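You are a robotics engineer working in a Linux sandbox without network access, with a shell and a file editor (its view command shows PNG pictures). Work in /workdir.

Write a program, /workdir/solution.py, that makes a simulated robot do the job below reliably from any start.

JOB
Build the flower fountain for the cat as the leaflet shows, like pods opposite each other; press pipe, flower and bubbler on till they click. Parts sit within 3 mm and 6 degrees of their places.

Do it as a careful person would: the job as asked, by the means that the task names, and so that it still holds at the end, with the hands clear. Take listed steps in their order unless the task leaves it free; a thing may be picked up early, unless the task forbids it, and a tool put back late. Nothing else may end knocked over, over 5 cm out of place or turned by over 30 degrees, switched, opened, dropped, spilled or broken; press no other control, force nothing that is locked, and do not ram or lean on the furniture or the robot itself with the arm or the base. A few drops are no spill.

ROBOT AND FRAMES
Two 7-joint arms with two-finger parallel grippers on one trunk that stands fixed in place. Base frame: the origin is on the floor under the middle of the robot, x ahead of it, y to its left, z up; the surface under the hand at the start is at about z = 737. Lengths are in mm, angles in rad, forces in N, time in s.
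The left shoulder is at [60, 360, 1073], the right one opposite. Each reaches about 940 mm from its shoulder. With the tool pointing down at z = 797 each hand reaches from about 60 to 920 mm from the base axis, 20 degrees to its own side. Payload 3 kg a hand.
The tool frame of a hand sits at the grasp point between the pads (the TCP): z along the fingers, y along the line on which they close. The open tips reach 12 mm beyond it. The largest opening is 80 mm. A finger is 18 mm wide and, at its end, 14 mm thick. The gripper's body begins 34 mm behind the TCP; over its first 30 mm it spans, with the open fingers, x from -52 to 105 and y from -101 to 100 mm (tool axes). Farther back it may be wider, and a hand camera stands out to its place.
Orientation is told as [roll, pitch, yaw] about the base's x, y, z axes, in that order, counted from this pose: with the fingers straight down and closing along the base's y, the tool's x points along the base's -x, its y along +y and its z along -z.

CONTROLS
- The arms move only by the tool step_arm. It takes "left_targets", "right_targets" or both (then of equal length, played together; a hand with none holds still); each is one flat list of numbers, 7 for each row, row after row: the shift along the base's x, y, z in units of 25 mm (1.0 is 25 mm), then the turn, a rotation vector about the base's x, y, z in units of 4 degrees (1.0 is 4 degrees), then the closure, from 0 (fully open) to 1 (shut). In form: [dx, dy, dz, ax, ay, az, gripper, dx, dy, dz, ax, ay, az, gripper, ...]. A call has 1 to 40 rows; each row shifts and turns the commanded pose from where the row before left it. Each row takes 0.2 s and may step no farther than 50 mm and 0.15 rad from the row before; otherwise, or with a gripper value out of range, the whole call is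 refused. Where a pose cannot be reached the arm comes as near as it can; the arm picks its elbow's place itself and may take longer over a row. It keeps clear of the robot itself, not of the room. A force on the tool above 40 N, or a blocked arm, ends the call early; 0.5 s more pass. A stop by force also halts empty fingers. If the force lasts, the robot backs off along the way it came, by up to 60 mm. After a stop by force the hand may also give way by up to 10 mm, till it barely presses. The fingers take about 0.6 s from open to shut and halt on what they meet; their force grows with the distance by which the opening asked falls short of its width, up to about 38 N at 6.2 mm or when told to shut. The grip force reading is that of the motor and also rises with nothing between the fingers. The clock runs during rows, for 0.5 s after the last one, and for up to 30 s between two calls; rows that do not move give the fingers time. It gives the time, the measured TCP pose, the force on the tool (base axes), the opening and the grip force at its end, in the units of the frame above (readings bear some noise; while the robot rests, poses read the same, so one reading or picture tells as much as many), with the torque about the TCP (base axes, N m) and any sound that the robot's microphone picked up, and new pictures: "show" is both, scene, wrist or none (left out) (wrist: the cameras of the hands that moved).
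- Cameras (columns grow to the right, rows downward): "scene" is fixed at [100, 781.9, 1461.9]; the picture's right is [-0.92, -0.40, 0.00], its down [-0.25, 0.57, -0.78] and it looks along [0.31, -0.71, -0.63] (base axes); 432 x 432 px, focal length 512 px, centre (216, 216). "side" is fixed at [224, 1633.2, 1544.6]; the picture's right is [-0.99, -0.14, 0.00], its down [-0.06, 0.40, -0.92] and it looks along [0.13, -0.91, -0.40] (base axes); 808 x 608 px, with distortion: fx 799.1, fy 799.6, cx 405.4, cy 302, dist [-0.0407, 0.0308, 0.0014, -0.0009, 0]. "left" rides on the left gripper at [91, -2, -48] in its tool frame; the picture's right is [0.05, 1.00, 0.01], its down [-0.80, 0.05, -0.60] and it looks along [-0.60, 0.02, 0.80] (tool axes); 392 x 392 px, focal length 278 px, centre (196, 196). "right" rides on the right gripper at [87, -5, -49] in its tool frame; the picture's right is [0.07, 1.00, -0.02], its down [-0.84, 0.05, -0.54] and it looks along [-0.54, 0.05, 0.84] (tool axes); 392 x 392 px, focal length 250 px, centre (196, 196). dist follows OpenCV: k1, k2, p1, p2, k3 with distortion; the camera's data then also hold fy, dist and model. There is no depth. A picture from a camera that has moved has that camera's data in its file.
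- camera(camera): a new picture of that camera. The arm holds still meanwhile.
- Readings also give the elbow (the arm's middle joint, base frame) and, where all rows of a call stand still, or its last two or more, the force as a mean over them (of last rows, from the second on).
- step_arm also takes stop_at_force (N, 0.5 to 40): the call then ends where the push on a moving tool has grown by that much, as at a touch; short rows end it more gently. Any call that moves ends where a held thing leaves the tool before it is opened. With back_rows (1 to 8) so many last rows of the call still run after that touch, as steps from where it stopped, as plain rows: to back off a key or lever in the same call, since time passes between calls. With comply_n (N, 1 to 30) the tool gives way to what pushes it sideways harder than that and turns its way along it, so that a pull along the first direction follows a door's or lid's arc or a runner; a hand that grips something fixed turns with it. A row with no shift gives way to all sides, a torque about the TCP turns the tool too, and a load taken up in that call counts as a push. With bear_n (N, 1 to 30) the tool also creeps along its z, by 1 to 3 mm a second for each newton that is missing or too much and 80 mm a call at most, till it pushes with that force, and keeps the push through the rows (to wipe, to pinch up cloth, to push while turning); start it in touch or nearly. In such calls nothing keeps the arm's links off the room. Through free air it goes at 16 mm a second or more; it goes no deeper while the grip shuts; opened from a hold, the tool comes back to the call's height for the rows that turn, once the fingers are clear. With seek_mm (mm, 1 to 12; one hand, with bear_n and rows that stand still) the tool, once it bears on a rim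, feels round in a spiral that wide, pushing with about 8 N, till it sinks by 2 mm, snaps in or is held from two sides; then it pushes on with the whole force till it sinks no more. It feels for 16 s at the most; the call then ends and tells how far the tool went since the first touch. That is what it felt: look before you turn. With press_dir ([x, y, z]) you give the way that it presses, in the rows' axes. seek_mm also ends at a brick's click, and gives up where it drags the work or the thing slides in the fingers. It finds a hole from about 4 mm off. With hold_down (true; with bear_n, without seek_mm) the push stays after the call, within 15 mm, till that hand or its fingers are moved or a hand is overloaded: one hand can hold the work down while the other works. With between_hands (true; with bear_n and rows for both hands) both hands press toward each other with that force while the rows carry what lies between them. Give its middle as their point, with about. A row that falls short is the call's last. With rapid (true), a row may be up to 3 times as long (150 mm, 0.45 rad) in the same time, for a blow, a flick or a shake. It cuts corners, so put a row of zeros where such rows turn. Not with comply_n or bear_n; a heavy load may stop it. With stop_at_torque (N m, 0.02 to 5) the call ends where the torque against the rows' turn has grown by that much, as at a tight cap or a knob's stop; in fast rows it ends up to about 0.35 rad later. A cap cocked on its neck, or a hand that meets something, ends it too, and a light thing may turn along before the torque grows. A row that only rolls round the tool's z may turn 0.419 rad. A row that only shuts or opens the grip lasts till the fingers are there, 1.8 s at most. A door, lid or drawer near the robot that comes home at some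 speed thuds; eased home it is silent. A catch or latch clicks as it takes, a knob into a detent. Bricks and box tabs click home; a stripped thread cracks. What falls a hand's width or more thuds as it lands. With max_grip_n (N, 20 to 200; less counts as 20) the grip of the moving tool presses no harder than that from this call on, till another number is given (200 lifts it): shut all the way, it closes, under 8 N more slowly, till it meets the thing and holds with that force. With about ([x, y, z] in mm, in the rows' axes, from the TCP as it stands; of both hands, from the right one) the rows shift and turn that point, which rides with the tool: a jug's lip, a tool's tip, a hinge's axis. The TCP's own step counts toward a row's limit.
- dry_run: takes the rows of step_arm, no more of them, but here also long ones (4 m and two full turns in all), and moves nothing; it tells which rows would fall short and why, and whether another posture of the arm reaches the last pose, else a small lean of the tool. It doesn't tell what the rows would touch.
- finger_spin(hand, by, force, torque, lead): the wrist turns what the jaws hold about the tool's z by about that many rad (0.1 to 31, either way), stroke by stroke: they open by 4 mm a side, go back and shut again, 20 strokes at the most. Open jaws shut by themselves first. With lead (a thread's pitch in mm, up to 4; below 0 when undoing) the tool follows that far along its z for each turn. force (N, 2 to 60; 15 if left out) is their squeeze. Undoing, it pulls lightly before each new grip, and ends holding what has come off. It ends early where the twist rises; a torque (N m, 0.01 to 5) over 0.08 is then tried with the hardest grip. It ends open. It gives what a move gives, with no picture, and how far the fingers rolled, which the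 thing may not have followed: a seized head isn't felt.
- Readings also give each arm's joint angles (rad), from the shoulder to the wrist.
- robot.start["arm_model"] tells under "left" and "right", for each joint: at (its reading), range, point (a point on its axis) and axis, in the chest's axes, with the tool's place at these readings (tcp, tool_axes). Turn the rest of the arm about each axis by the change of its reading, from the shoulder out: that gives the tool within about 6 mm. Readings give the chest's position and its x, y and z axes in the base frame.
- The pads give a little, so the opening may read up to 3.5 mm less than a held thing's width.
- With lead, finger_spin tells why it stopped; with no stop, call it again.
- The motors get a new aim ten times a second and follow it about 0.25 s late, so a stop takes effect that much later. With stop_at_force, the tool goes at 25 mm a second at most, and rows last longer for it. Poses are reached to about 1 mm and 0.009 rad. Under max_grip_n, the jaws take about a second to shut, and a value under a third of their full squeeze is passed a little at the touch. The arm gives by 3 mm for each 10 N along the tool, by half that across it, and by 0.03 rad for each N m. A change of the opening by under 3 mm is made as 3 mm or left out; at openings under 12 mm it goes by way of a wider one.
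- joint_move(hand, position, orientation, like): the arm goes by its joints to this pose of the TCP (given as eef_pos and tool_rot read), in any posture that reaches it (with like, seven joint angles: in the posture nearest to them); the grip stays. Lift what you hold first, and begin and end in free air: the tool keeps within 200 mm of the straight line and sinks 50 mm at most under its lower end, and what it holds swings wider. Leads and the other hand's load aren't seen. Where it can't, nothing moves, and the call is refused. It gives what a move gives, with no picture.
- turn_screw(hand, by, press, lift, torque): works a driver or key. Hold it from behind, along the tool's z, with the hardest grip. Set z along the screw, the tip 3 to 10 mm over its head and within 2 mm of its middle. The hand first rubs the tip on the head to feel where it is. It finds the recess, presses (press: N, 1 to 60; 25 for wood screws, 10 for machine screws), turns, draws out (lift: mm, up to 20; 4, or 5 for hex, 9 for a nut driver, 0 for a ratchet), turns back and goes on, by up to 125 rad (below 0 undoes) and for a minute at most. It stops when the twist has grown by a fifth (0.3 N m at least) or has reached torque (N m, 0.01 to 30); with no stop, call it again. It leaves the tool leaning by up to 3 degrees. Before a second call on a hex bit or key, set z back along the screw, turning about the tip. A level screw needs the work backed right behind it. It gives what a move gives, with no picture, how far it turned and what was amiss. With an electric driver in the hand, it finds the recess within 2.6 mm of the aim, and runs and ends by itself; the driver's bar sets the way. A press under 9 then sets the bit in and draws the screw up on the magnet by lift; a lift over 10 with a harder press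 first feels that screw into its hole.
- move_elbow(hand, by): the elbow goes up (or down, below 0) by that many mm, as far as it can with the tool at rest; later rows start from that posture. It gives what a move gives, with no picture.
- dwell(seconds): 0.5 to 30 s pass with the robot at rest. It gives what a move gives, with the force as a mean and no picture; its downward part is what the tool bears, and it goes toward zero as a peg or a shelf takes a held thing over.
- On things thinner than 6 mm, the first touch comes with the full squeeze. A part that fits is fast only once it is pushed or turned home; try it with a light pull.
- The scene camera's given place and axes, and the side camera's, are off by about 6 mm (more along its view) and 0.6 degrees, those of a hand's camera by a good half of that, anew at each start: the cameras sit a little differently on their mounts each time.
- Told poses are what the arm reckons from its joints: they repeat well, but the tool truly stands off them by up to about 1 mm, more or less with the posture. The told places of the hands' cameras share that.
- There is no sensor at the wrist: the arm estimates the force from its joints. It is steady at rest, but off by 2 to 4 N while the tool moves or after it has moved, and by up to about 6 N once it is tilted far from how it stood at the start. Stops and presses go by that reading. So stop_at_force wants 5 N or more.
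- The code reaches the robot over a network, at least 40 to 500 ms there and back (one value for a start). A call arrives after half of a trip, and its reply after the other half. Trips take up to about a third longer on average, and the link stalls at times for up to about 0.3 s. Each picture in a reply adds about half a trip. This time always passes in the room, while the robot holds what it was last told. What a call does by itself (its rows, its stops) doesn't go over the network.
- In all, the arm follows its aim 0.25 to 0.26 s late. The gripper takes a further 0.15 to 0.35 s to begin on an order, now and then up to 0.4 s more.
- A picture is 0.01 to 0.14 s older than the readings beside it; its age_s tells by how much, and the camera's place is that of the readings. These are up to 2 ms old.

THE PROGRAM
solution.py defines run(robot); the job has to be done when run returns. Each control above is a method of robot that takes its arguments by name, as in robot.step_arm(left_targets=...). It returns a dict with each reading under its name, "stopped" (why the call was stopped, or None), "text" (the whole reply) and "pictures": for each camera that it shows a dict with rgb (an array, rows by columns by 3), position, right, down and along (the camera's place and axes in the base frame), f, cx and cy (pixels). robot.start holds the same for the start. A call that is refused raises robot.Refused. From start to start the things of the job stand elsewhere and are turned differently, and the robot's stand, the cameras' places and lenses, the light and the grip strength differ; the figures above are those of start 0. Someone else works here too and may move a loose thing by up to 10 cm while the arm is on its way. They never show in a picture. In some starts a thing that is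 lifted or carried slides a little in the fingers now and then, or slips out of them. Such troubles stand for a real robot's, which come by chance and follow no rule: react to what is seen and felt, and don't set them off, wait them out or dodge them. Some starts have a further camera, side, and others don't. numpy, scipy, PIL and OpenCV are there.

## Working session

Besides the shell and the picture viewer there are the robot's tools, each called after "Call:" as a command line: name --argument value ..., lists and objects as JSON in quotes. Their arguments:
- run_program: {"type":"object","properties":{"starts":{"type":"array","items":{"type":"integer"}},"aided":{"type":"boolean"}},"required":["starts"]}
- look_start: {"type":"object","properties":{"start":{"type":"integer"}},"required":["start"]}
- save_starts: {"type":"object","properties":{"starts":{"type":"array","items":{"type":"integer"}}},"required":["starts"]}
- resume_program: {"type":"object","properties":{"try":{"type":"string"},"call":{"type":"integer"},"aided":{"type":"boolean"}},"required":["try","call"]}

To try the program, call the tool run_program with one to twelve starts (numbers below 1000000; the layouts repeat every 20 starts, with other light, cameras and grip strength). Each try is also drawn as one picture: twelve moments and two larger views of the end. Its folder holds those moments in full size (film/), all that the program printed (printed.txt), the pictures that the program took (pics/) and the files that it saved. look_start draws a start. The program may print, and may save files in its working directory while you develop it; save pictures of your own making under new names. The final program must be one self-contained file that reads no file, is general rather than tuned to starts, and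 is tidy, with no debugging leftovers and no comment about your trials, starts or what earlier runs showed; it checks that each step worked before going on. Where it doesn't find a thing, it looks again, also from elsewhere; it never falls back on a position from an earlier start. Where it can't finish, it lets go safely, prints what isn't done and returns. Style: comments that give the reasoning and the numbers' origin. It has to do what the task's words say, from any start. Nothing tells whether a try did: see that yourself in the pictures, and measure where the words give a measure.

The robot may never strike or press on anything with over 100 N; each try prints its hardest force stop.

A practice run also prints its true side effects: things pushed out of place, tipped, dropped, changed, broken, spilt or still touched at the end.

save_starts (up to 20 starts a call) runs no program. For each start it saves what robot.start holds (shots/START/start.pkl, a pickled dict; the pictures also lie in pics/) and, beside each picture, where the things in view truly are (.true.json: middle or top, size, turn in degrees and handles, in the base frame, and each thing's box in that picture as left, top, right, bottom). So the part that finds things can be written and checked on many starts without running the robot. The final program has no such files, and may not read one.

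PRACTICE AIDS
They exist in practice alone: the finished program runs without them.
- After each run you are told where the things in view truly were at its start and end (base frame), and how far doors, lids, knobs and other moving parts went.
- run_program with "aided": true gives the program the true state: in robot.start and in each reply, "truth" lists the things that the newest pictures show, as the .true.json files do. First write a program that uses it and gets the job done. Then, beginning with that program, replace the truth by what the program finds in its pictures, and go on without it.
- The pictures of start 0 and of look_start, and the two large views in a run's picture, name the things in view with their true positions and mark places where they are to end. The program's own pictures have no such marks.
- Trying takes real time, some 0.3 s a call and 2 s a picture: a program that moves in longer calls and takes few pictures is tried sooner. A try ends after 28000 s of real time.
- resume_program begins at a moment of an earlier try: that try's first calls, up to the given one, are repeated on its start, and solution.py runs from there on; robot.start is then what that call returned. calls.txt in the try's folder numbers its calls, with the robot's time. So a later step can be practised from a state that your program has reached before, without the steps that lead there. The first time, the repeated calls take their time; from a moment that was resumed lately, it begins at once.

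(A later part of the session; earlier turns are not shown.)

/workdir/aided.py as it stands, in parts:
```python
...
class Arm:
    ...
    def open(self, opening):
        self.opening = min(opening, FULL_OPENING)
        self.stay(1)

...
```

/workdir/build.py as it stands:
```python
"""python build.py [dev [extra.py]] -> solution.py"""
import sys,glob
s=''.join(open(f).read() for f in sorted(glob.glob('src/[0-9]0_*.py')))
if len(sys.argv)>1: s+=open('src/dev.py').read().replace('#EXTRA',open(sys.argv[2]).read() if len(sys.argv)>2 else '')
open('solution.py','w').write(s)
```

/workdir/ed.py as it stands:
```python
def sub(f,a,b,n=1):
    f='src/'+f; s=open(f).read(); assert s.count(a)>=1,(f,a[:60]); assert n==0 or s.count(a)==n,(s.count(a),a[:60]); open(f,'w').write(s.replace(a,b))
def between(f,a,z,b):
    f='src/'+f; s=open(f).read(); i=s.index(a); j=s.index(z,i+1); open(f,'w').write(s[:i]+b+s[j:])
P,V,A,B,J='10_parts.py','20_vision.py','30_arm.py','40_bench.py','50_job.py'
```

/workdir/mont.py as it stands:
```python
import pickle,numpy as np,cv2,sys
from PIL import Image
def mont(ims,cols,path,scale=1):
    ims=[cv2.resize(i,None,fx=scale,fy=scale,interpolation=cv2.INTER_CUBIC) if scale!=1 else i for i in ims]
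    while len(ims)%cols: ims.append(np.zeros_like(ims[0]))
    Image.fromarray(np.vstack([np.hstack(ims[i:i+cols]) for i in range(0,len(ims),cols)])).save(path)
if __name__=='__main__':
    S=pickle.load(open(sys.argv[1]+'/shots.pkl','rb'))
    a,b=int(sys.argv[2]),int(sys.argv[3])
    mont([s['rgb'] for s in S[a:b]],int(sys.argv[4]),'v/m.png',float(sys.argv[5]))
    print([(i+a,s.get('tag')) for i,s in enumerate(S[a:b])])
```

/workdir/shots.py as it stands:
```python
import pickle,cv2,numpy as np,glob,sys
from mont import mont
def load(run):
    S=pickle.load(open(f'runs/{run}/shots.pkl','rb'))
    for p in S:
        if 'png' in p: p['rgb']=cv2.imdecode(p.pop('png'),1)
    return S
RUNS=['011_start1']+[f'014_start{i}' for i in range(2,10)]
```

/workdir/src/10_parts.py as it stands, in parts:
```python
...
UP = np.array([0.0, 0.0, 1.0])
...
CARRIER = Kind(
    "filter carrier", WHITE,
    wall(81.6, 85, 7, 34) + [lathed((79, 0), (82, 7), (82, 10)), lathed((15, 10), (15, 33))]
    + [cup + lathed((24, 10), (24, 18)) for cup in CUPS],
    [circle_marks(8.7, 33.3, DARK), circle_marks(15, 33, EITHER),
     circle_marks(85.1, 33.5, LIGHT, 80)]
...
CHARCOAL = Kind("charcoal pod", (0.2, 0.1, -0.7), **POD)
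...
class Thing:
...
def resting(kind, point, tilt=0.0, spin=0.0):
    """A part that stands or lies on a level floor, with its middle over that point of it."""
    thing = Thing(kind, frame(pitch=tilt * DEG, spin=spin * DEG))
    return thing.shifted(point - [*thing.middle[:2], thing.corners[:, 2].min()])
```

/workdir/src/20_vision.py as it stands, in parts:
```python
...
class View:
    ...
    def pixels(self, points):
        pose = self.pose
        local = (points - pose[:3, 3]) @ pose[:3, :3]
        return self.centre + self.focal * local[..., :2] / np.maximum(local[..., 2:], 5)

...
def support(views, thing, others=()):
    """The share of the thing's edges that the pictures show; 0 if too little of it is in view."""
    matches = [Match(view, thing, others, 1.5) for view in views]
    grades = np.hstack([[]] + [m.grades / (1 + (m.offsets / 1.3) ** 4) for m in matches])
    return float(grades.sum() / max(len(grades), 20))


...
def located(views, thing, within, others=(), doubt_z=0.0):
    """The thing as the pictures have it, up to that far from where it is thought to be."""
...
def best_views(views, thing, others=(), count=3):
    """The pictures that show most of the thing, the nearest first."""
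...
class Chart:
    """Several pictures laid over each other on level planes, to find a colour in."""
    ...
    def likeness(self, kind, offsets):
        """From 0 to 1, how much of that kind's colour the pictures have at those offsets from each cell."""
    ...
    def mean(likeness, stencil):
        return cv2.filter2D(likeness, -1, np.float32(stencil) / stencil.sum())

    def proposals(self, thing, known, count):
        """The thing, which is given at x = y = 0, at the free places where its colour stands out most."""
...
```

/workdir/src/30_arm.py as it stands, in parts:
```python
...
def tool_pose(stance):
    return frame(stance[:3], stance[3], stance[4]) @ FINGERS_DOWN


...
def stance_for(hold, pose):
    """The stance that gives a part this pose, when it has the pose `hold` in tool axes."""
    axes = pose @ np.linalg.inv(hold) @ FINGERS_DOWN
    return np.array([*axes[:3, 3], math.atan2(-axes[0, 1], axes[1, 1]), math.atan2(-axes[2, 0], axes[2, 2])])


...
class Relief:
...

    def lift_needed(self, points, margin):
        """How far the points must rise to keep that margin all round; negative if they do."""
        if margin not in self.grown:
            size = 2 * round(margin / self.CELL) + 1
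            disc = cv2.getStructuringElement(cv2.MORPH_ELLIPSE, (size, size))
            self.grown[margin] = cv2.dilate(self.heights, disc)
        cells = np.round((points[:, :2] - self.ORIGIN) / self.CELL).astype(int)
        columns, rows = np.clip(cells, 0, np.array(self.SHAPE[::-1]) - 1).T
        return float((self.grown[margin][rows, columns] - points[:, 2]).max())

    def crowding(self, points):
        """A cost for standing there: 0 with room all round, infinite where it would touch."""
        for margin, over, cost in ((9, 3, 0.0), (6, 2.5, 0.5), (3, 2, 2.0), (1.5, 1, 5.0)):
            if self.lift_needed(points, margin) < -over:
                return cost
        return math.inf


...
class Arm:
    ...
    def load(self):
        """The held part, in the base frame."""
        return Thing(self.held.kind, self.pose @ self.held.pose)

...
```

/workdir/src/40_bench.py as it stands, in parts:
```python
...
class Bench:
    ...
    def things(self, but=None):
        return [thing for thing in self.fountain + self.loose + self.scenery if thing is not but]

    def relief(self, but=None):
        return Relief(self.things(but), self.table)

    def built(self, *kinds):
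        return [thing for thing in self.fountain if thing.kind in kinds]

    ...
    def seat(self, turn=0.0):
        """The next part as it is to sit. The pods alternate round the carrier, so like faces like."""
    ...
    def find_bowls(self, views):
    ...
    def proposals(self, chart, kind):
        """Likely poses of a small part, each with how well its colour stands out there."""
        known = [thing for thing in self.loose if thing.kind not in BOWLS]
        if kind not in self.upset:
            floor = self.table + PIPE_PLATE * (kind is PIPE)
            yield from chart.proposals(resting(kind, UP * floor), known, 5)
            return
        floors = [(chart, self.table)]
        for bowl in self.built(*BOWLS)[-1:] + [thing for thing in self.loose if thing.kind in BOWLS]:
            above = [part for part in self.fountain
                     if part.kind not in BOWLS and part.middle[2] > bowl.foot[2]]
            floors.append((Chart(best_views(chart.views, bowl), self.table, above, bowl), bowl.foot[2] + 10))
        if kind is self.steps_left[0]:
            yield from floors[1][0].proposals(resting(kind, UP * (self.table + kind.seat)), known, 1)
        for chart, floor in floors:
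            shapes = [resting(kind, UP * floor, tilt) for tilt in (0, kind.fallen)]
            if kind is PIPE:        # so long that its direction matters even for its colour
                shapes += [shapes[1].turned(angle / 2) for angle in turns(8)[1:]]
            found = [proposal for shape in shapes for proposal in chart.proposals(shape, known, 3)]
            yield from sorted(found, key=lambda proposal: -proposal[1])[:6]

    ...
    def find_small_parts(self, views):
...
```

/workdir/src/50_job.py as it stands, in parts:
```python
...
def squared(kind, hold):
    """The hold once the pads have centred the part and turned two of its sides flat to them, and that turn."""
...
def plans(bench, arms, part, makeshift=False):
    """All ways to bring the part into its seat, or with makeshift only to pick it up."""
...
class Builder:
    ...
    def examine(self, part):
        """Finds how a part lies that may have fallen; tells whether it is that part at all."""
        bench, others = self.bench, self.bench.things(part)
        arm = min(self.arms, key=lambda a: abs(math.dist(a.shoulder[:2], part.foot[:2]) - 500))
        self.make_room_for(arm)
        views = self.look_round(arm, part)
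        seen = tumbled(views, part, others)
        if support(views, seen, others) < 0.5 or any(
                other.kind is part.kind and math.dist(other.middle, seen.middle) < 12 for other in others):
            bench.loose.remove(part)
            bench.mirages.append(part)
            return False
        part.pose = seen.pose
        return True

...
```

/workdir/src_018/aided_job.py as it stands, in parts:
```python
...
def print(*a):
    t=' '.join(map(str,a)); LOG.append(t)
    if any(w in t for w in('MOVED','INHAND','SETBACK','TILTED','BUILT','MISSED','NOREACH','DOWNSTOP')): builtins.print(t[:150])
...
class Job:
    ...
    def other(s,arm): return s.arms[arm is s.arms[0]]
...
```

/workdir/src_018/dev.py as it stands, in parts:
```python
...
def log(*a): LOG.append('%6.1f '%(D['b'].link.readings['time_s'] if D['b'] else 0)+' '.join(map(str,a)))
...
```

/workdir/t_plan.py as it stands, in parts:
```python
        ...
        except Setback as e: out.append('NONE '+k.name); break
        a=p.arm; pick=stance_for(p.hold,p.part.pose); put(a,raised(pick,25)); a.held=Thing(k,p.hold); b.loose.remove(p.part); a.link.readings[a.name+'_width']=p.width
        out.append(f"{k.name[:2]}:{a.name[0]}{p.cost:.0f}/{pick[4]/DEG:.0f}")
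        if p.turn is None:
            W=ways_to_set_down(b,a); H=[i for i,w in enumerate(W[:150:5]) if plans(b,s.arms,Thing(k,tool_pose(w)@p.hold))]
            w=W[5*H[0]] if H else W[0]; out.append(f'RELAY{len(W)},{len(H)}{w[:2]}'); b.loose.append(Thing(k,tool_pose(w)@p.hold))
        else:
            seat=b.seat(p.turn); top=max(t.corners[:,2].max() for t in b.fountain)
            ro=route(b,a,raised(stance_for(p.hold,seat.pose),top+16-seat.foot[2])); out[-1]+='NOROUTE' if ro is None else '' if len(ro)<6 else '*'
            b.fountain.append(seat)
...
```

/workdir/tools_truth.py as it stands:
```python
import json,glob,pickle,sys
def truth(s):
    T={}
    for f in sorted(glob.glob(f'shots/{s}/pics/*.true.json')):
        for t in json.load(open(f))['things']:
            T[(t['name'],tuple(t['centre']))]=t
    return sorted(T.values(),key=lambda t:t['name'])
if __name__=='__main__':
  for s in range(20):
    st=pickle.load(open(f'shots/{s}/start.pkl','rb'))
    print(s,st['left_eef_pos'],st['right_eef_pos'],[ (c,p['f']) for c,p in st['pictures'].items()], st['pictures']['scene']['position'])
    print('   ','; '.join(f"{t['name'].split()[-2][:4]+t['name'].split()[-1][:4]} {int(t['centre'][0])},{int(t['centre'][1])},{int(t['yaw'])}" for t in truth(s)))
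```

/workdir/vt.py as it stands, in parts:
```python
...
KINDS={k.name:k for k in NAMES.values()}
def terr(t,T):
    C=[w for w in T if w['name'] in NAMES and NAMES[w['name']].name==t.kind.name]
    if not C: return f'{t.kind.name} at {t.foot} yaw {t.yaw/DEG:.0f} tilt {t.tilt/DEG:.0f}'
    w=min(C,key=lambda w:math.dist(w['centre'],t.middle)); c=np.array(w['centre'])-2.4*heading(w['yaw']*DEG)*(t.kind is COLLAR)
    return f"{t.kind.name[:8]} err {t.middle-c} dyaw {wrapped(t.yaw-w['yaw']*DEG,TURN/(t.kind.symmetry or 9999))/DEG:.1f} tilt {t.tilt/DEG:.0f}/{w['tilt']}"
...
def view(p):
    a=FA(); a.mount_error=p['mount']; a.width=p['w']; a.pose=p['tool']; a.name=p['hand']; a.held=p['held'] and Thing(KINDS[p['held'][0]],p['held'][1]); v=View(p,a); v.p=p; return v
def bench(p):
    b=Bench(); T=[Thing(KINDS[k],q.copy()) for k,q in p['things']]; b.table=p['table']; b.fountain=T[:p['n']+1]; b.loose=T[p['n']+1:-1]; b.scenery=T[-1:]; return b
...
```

```bash
cd /workdir && cat > e.py <<'EOF'
s=open('t_plan.py').read()
s=s.replace("a.held=Thing(k,p.hold); b.loose.remove(p.part); a.link.readings[a.name+'_width']=p.width","a.held=Thing(k,squared(k,p.hold)[0]); b.loose.remove(p.part); a.link.readings[a.name+'_width']=k.grip_width")
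s=s.replace("H=[i for i,w in enumerate(W[:150:5]) if plans(b,s.arms,Thing(k,tool_pose(w)@p.hold))]","H=[i for i,w in enumerate(W[:300:10]) if plans(b,s.arms,w[1])]")
s=s.replace("w=W[5*H[0]] if H else W[0]; out.append(f'RELAY{len(W)},{len(H)}{w[:2]}'); b.loose.append(Thing(k,tool_pose(w)@p.hold))","w=W[10*H[0]] if H else W[0]; out.append(f'RELAY{len(W)},{len(H)}{w[0][:2]}'); b.loose.append(w[1])")
s=s.replace("stance_for(p.hold,seat.pose),top","stance_for(a.held.pose,seat.pose),top")
open('t_plan.py','w').write(s)
EOF
python e.py; (python t_plan.py 0 1 2 3 4 5 6 7 8 9 > v/p1.txt 2>&1 &  python t_plan.py 10 11 12 13 14 15 16 17 18 19 > v/p2.txt 2>&1; wait); cat v/p1.txt v/p2.txt
```

```text
0 pu:l0/-0 fo:r1/-0 fo:r1/-0 pi:r0/-0 fi:r5/43 ch:l0/-0 re:r0/-0 ch:r1/-0 re:l0/-0 dr:l1/-0 le:r1/-0 fl:r1/-0 bu:l0/-0 4s
1 pu:r0/-0 fo:l1/-0 fo:l1/-0 pi:r0/-0 fi:r5/43 ch:r0/-0 re:l0/-0 ch:l1/-0 re:r0/-0 dr:l1/-0 le:l1/-0 fl:l0/-0 bu:r0/-0 4s
2 pu:r0/-0 fo:r1/-0 fo:l7/-0 RELAY2328,30[420. -30.] fo:r1/-0 pi:r0/-0 fi:l5/43 ch:r0/-0 re:r0/-0 ch:l2/-15 re:l0/-0 dr:r1/-0 le:l1/-0 fl:l0/-0 bu:r2/-15 9s
3 pu:r0/-0 fo:r1/-0 fo:r1/-0 pi:r0/-0 fi:l5/43 ch:r0/-0 re:r0/-0 ch:r0/-0 re:l0/-0 dr:r0/-0 le:r1/-0 fl:l0/-0 bu:r0/-0 4s
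4 pu:l0/-0 fo:l1/-0 fo:l1/-0 pi:r0/-0 fi:l5/43 ch:l0/-0 re:r0/-0 ch:r0/-0 re:r0/-0 dr:r0/-0 le:l1/-0 fl:r0/-0 bu:r0/-0 4s
5 pu:r0/-0 fo:r1/-0 fo:r2/-0 pi:r0/-0 fi:l3/43 RELAY63,2[ 568. -270.] fi:r8/43 ch:r2/-0 re:r2/-0 ch:r0/-0 re:l1/-0 dr:r0/-0 le:l2/-15 fl:r0/-0 bu:r0/-0 3s
6 pu:l2/15 fo:l1/-0 fo:l1/-0 pi:r0/-0 fi:l5/43 ch:l0/-0 re:l0/-0 ch:l1/-0 re:r0/-0 dr:l0/-0 le:r1/-0 fl:l0/-0 bu:l0/-0 4s
7 pu:r0/-0 fo:l1/-0 fo:l3/-0 pi:r0/-0 fi:l5/43 ch:r0/-0 re:r0/-0 ch:l0/-0 re:r0/-0 dr:l0/-0 le:l1/-0 fl:l1/-15 bu:r0/-0 4s
8 pu:l2/-0 fo:l1/-0 fo:l1/-0 pi:r1/-15 fi:r9/43* ch:r0/-0 re:l0/-0 ch:l0/-0 re:r3/30 RELAY2400,30[511.5  30. ] re:l2/-15 dr:l1/-0 le:l1/-0 fl:l0/-0 bu:l0/-0 18s
9 pu:r0/-0 fo:r6/15 fo:l1/-0 pi:r0/-0 fi:l9/43 ch:r0/-0 re:r2/-15 ch:r0/-0 re:r0/-0 dr:r0/-0 le:r1/-0 fl:r0/-0 bu:r0/-0 4s
10 pu:l2/-0 fo:r1/-0 fo:l1/-0 pi:r0/-0 fi:r5/43 ch:l0/-0 re:l0/-0 ch:r1/-0 re:l0/-0 dr:l0/-0 le:l1/-0 fl:r1/-15 bu:l0/-0 4s
11 pu:l0/-0 fo:r1/-0 fo:r1/-0 pi:r0/-0 fi:l5/43 ch:r0/-0 re:r0/-0 ch:r0/-0 re:l0/-0 dr:r0/-0 le:l1/-0 fl:r0/-0 bu:l1/-0 4s
12 pu:l0/-0 fo:l3/-0 fo:r6/-0 pi:r0/-0 fi:r8/43 ch:l0/-0 re:r0/-0 ch:l2/-15 re:r0/-0 dr:l0/-0 le:l1/-0 fl:l0/-0 bu:l0/-0 4s
13 pu:r0/-0 fo:r1/-0 fo:l2/-0 pi:r0/-0 fi:l8/43* ch:l0/-0 re:l0/-0 ch:l1/-0 re:r2/-15 dr:l1/-0 le:r1/-0 fl:l0/-0 bu:r0/-0 4s
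14 pu:r1/-0 fo:r1/-0 fo:r1/-0 pi:r0/-0 fi:l6/43* ch:l0/-0 re:r0/-0 ch:r0/-0 re:l2/-15 dr:r0/-0 le:l1/-0 fl:r0/-0 bu:r0/-0 4s
15 pu:l0/-0 fo:l1/-0 fo:r3/20 RELAY1855,30[511. -60.] fo:l1/-0 pi:r1/-15 fi:l8/43 ch:l0/-0 re:l1/-0 ch:l0/-0 re:l1/-0 dr:l1/15 le:l1/-0 fl:l0/-0 bu:r1/15 8s
16 pu:l0/-0 fo:l1/-0 fo:r2/-0 pi:r0/-0 fi:r5/43 ch:r2/-15 re:r0/-0 ch:l2/-15 re:r0/-0 dr:l0/-0 le:l1/-0 fl:r0/-0 bu:l0/-0 3s
17 pu:l0/-0 fo:l1/-0 fo:l1/-0 pi:r0/-0 fi:r5/43 ch:r0/-0 re:r0/-0 ch:l0/-0 re:l2/-15 dr:l0/-0 le:l1/-0 fl:r0/-0 bu:r0/-0 4s
18 pu:r0/-0 fo:l3/-0 fo:r6/-0 pi:r0/-0 fi:r5/43 ch:r0/-0 re:r0/-0 ch:r0/-0 re:r1/-0 dr:l1/15 le:r1/-0 fl:r0/-0 bu:r0/-0 3s
19 pu:r0/-0 fo:l1/-0 fo:r1/-0 pi:r0/-0 fi:l7/43 ch:l0/-0 re:l0/-0 ch:r0/-0 re:r0/-0 dr:l0/-0 le:l1/-0 fl:l1/-0 bu:r0/-0 4s
```

```bash
cd /workdir && cat > t_stock.py <<'EOF'
"""replay the surveys that follow a DROP"""
from vt import *
for r in [d.split('/')[1] for pre in sys.argv[1:] for d in sorted(glob.glob(f'runs/{pre}*'))]:
    S=load(r)
    L=[l for l in open(f'runs/{r}/log.txt') if ' DROP ' in l and 'PRINT' not in l]
    for l in L[-1:]:
        t=float(l.split()[0]); kind=KINDS[l.split('DROP ')[1].split(' [')[0]]; pos=np.array(l.split('[')[1].split(']')[0].split(),float)
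        P=[p for p in S if p['t']>t and p['tag']=='survey'][:8]
        V=[view(p) for p in P]; b=bench(P[0]); T=[w for p in P for w in p['truth']]; b.upset[kind]=pos; b.extent=1
        t0=time.time(); b.find_bowls(V); b.find_small_parts(V)
        print(r,t,kind.name,len(b.loose),len(b.steps_left),'%.0fs'%(time.time()-t0),[terr(x,T) for x in b.loose if x.kind is kind],flush=True)
EOF
python t_stock.py 018
```

```text
018_start112 1186.9 resin pod 7 7 8s ['resin po err [-0.9 -0.3 -0.9] dyaw -0.0 tilt 90/90', 'resin po err [-1.3 -0.6 -2.1] dyaw -0.0 tilt 0/0']
018_start113 379.5 foam block 11 11 4s ['foam blo err [ 0.3  1.1 -1.2] dyaw -89.0 tilt 90/90']
018_start114 458.5 foam block 11 11 4s ['foam blo err [-1.6 -0.5 -3.6] dyaw 4.7 tilt 90/38']
018_start116 974.9 charcoal pod 6 6 4s ['charcoal err [  3.3 108.1   8.4] dyaw 0.0 tilt 90/0']
018_start117 205.4 foam block 12 12 5s ['foam blo err [0.1 0.6 0.2] dyaw 84.0 tilt 90/90', 'foam blo err [ 0.3  1.4 -0.6] dyaw 0.1 tilt 0/0']
018_start118 377.3 foam block 11 11 5s ['foam blo err [ 0.4  0.4 -1.1] dyaw 69.1 tilt 90/90']
018_start119 861.1 drinking dish 4 4 7s ['drinking err [ 0.9  0.7 -0.9] dyaw 2.6 tilt 35/35']
018_start120 1149.3 charcoal pod 6 6 4s ['charcoal err [  1.5   1.9 -14.3] dyaw -0.0 tilt 0/39']
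```

```bash
cd /workdir && cat > a.py <<'EOF'
from vt import *
r='018_start116'; S=load(r); t=974.9; kind=CHARCOAL
l=[l for l in open(f'runs/{r}/log.txt') if ' DROP ' in l and 'PRINT' not in l][-1]; print(l)
pos=np.array(l.split('[')[1].split(']')[0].split(),float)
P=[p for p in S if p['t']>t and p['tag']=='survey'][:8]
V=[view(p) for p in P]; b=bench(P[0]); T=[w for p in P for w in p['truth']]; b.upset[kind]=pos; b.extent=1
b.find_bowls(V)
print({(w['name'],*w['centre'],w['tilt']) for w in T if 'charc' in w['name'] or 'carr' in w['name'] or 'dish' in w['name']})
large=b.things(); chart=Chart(V,b.table,large)
for proposal,peak in b.proposals(chart,kind):
    n=best_views(V,proposal,large,2)
    if n:
        s=located(n,proposal,8,large,6); print('%.2f %.2f'%(peak,support(n,s,large)),s.middle,terr(s,T))
c=b.fountain[0].middle+30*UP
I=[cv2.resize(cv2.getRectSubPix(v.p['rgb'],(160,160),tuple(map(float,v.pixels(c)))),(400,400),interpolation=cv2.INTER_CUBIC) for v in best_views(V,b.built(CARRIER)[0])]
mont(I,3,'v/m.png')
EOF
python a.py
```

```text
 974.9 DROP charcoal pod [533.8 -63.6 122.2] fountain [ 634.8 -100.9]

{('charcoal pod', 629.0, -149.0, 813.0, 0), ('charcoal pod', 516.0, -69.0, 758.0, 0), ('drinking dish', 757.0, 161.0, 762.0, 0), ('filter carrier', 634.0, -102.0, 809.0, 0)}
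0.28 0.22 [701.5 -86.3 806.2] charcoal err [72.5 62.7 -6.8] dyaw -0.0 tilt 0/0
0.47 0.46 [ 196.9 -464.6  774.5] charcoal err [-319.1 -395.6   16.5] dyaw -0.0 tilt 90/0
0.45 0.36 [ 197.9 -405.2  760.6] charcoal err [-318.1 -336.2    2.6] dyaw -0.0 tilt 90/0
0.43 0.44 [191.2 465.  767.5] charcoal err [-324.8  534.     9.5] dyaw -0.0 tilt 90/0
0.41 0.47 [ 440.1 -275.9  759.5] charcoal err [ -75.9 -206.9    1.5] dyaw 0.0 tilt 0/0
0.37 0.37 [ 195.3 -429.1  751.6] charcoal err [-320.7 -360.1   -6.4] dyaw 0.0 tilt 0/0
0.35 0.44 [ 203.2 -463.3  764.2] charcoal err [-312.8 -394.3    6.2] dyaw 0.0 tilt 0/0
0.28 0.43 [697.4 -88.1 814.5] charcoal err [68.4 60.9  1.5] dyaw -0.0 tilt 90/0
0.28 0.22 [701.5 -86.3 806.2] charcoal err [72.5 62.7 -6.8] dyaw -0.0 tilt 0/0
0.25 0.33 [652.  -37.6 810.2] charcoal err [ 23.  111.4  -2.8] dyaw -0.0 tilt 0/0
0.25 0.60 [632.3 -40.9 821.4] charcoal err [  3.3 108.1   8.4] dyaw 0.0 tilt 90/0
0.20 0.63 [ 617.7 -168.4  816.4] charcoal err [-11.3 -19.4   3.4] dyaw -0.0 tilt 90/0
0.19 0.41 [ 624.4 -171.2  807. ] charcoal err [ -4.6 -22.2  -6. ] dyaw -0.0 tilt 0/0
0.28 0.31 [699.   91.3 775.7] charcoal err [183.  160.3  17.7] dyaw -0.0 tilt 90/0
0.26 0.33 [701.4  75.3 768.9] charcoal err [185.4 144.3  10.9] dyaw 0.0 tilt 0/0
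0.24 0.34 [747.5 157.6 761.1] charcoal err [231.5 226.6   3.1] dyaw 0.0 tilt 0/0
0.22 0.33 [744.8 152.1 771.9] charcoal err [228.8 221.1  13.9] dyaw 0.0 tilt 90/0
0.21 0.41 [727.   74.8 777.9] charcoal err [ 98.  223.8 -35.1] dyaw 0.0 tilt 90/0
0.21 0.29 [754.9  78.6 769.4] charcoal err [125.9 227.6 -43.6] dyaw -0.0 tilt 0/0
```

View /workdir/v/m.png

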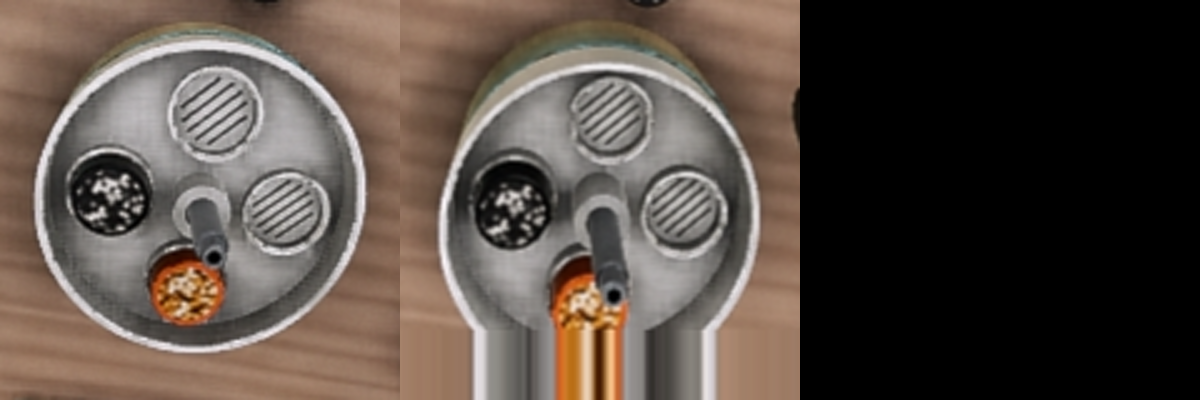

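```bash
cd /workdir && cat >> a.py <<'EOF'
lk=chart.likeness(kind,[UP*(b.table+11)])
im=np.dstack([np.uint8(lk*255)]*2+[np.uint8(chart.top*120)])
print(b.scenery[0].foot,b.scenery[0].yaw)
mont([cv2.resize(np.ascontiguousarray(im.transpose(1,0,2)[::-1,::-1]),(784,392))[:, :392],cv2.resize(np.ascontiguousarray(im.transpose(1,0,2)[::-1,::-1]),(784,392))[:, 392:]]+[v.p['rgb'] for v in V],4,'v/m.png')
EOF
python a.py | tail -1
```

```text
[847.7 -20.1 747.1] -0.15208389756608237
```

View /workdir/v/m.png

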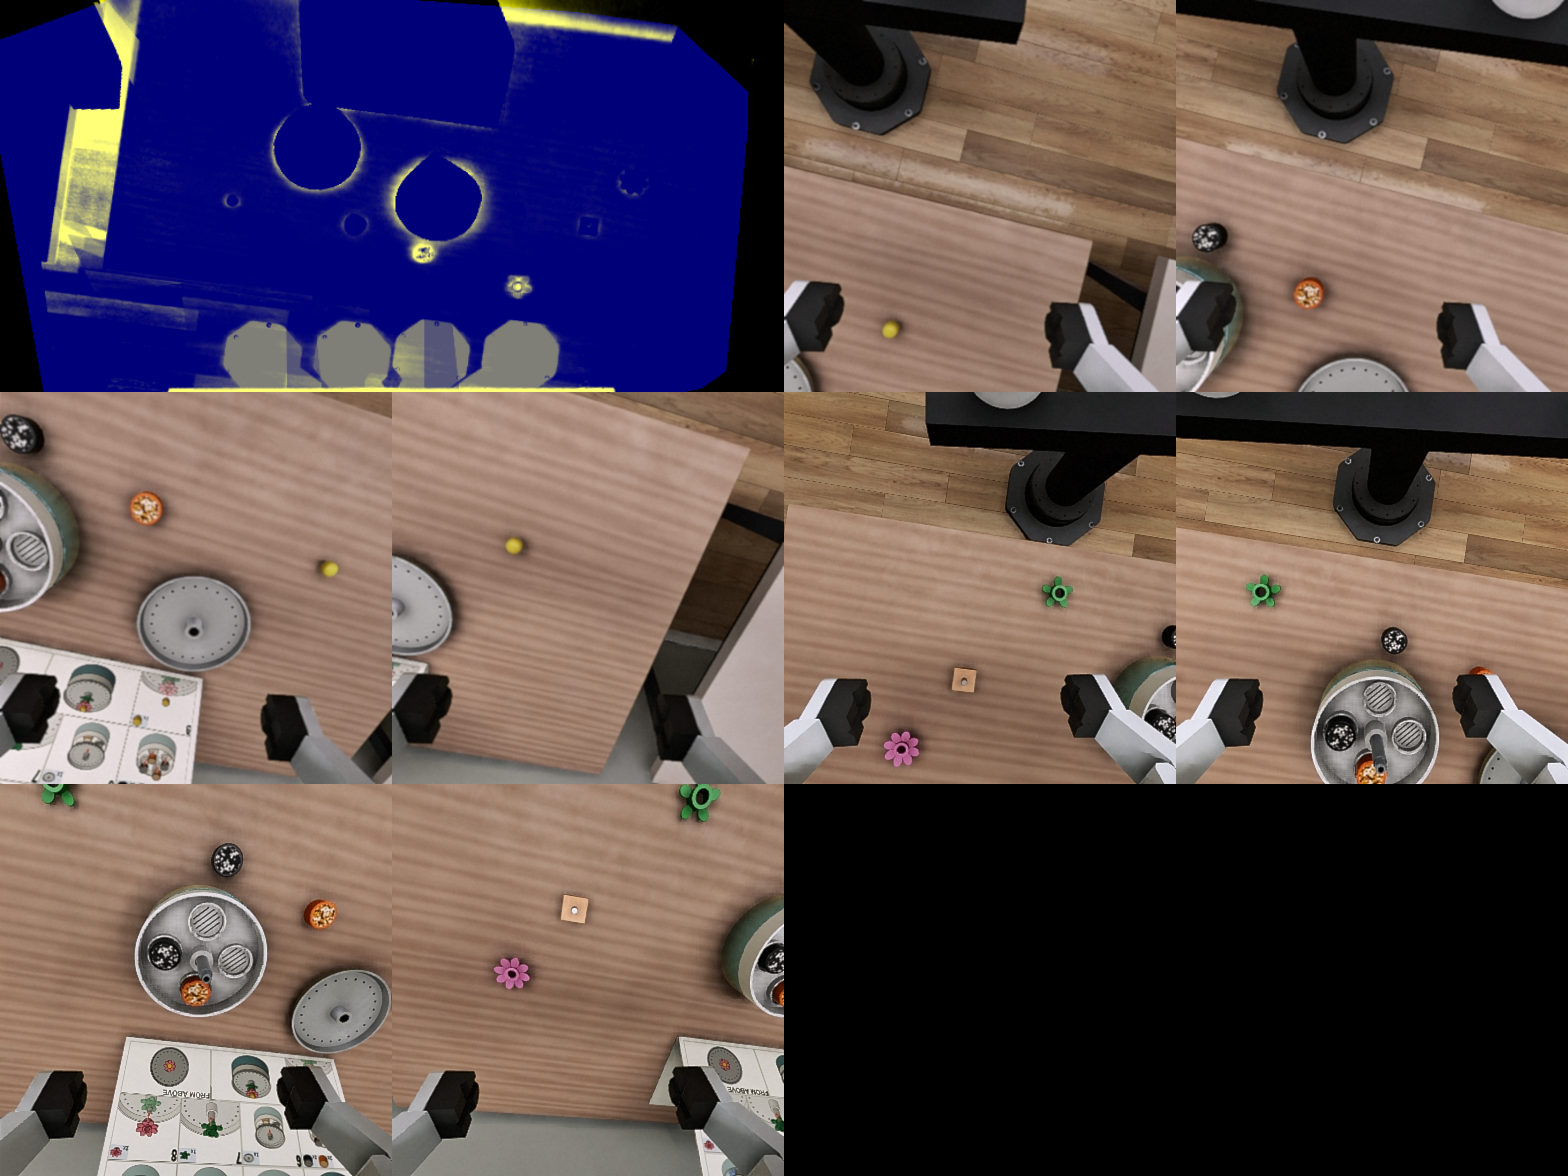

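```bash
cd /workdir && cat > e.py <<'EOF'
from ed import *
sub(V,"return cv2.filter2D(likeness, -1, np.float32(stencil) / stencil.sum())","return cv2.filter2D(likeness, -1, np.float32(stencil) / stencil.sum(), borderType=cv2.BORDER_REPLICATE)")
sub(B,"yield from chart.proposals(resting(kind, UP * floor), known, 5)","yield from chart.proposals(resting(kind, UP * floor), known, 7)")
sub(B,"chart.proposals(shape, known, 3)]","chart.proposals(shape, known, 5)]")
sub(B,"key=lambda proposal: -proposal[1])[:6]","key=lambda proposal: -proposal[1])[:10]")
between(A,"    def lift_needed(self","    def crowding",'''    def depths(self, points, margin):
        """How far each point is under the highest thing within that margin of it."""
        if margin not in self.grown:
            size = 2 * round(margin / self.CELL) + 1
            disc = cv2.getStructuringElement(cv2.MORPH_ELLIPSE, (size, size))
            self.grown[margin] = cv2.dilate(self.heights, disc)
        cells = np.round((points[:, :2] - self.ORIGIN) / self.CELL).astype(int)
        columns, rows = np.clip(cells, 0, np.array(self.SHAPE[::-1]) - 1).T
        return self.grown[margin][rows, columns] - points[:, 2]

    def lift_needed(self, points, margin):
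        """How far the points must rise to keep that margin all round; negative if they do."""
        return float(self.depths(points, margin).max())

''')
between(J,"        if support(views, seen, others) < 0.5 or any(","            bench.loose.remove(part)\n            bench.mirages",'''        twin = any(other.kind is part.kind and math.dist(other.middle, seen.middle) < 12 for other in others)
        sunk = bench.relief(part).depths(seen.corners, 0).min() > -5    # an empty seat has its part's outline
        if twin or sunk or support(views, seen, others) < 0.5:
''')
EOF
python e.py; python t_stock.py 018_start116 018_start120 018_start114; python build.py dev
```

```text
018_start116 974.9 charcoal pod 6 6 5s ['charcoal err [-0.   2.1  3.7] dyaw -0.0 tilt 90/0']
018_start120 1149.3 charcoal pod 6 6 6s ['charcoal err [  1.5   1.9 -14.3] dyaw -0.0 tilt 0/39']
018_start114 458.5 foam block 11 11 4s ['foam blo err [-1.6 -0.5 -3.6] dyaw 4.7 tilt 90/38']
```

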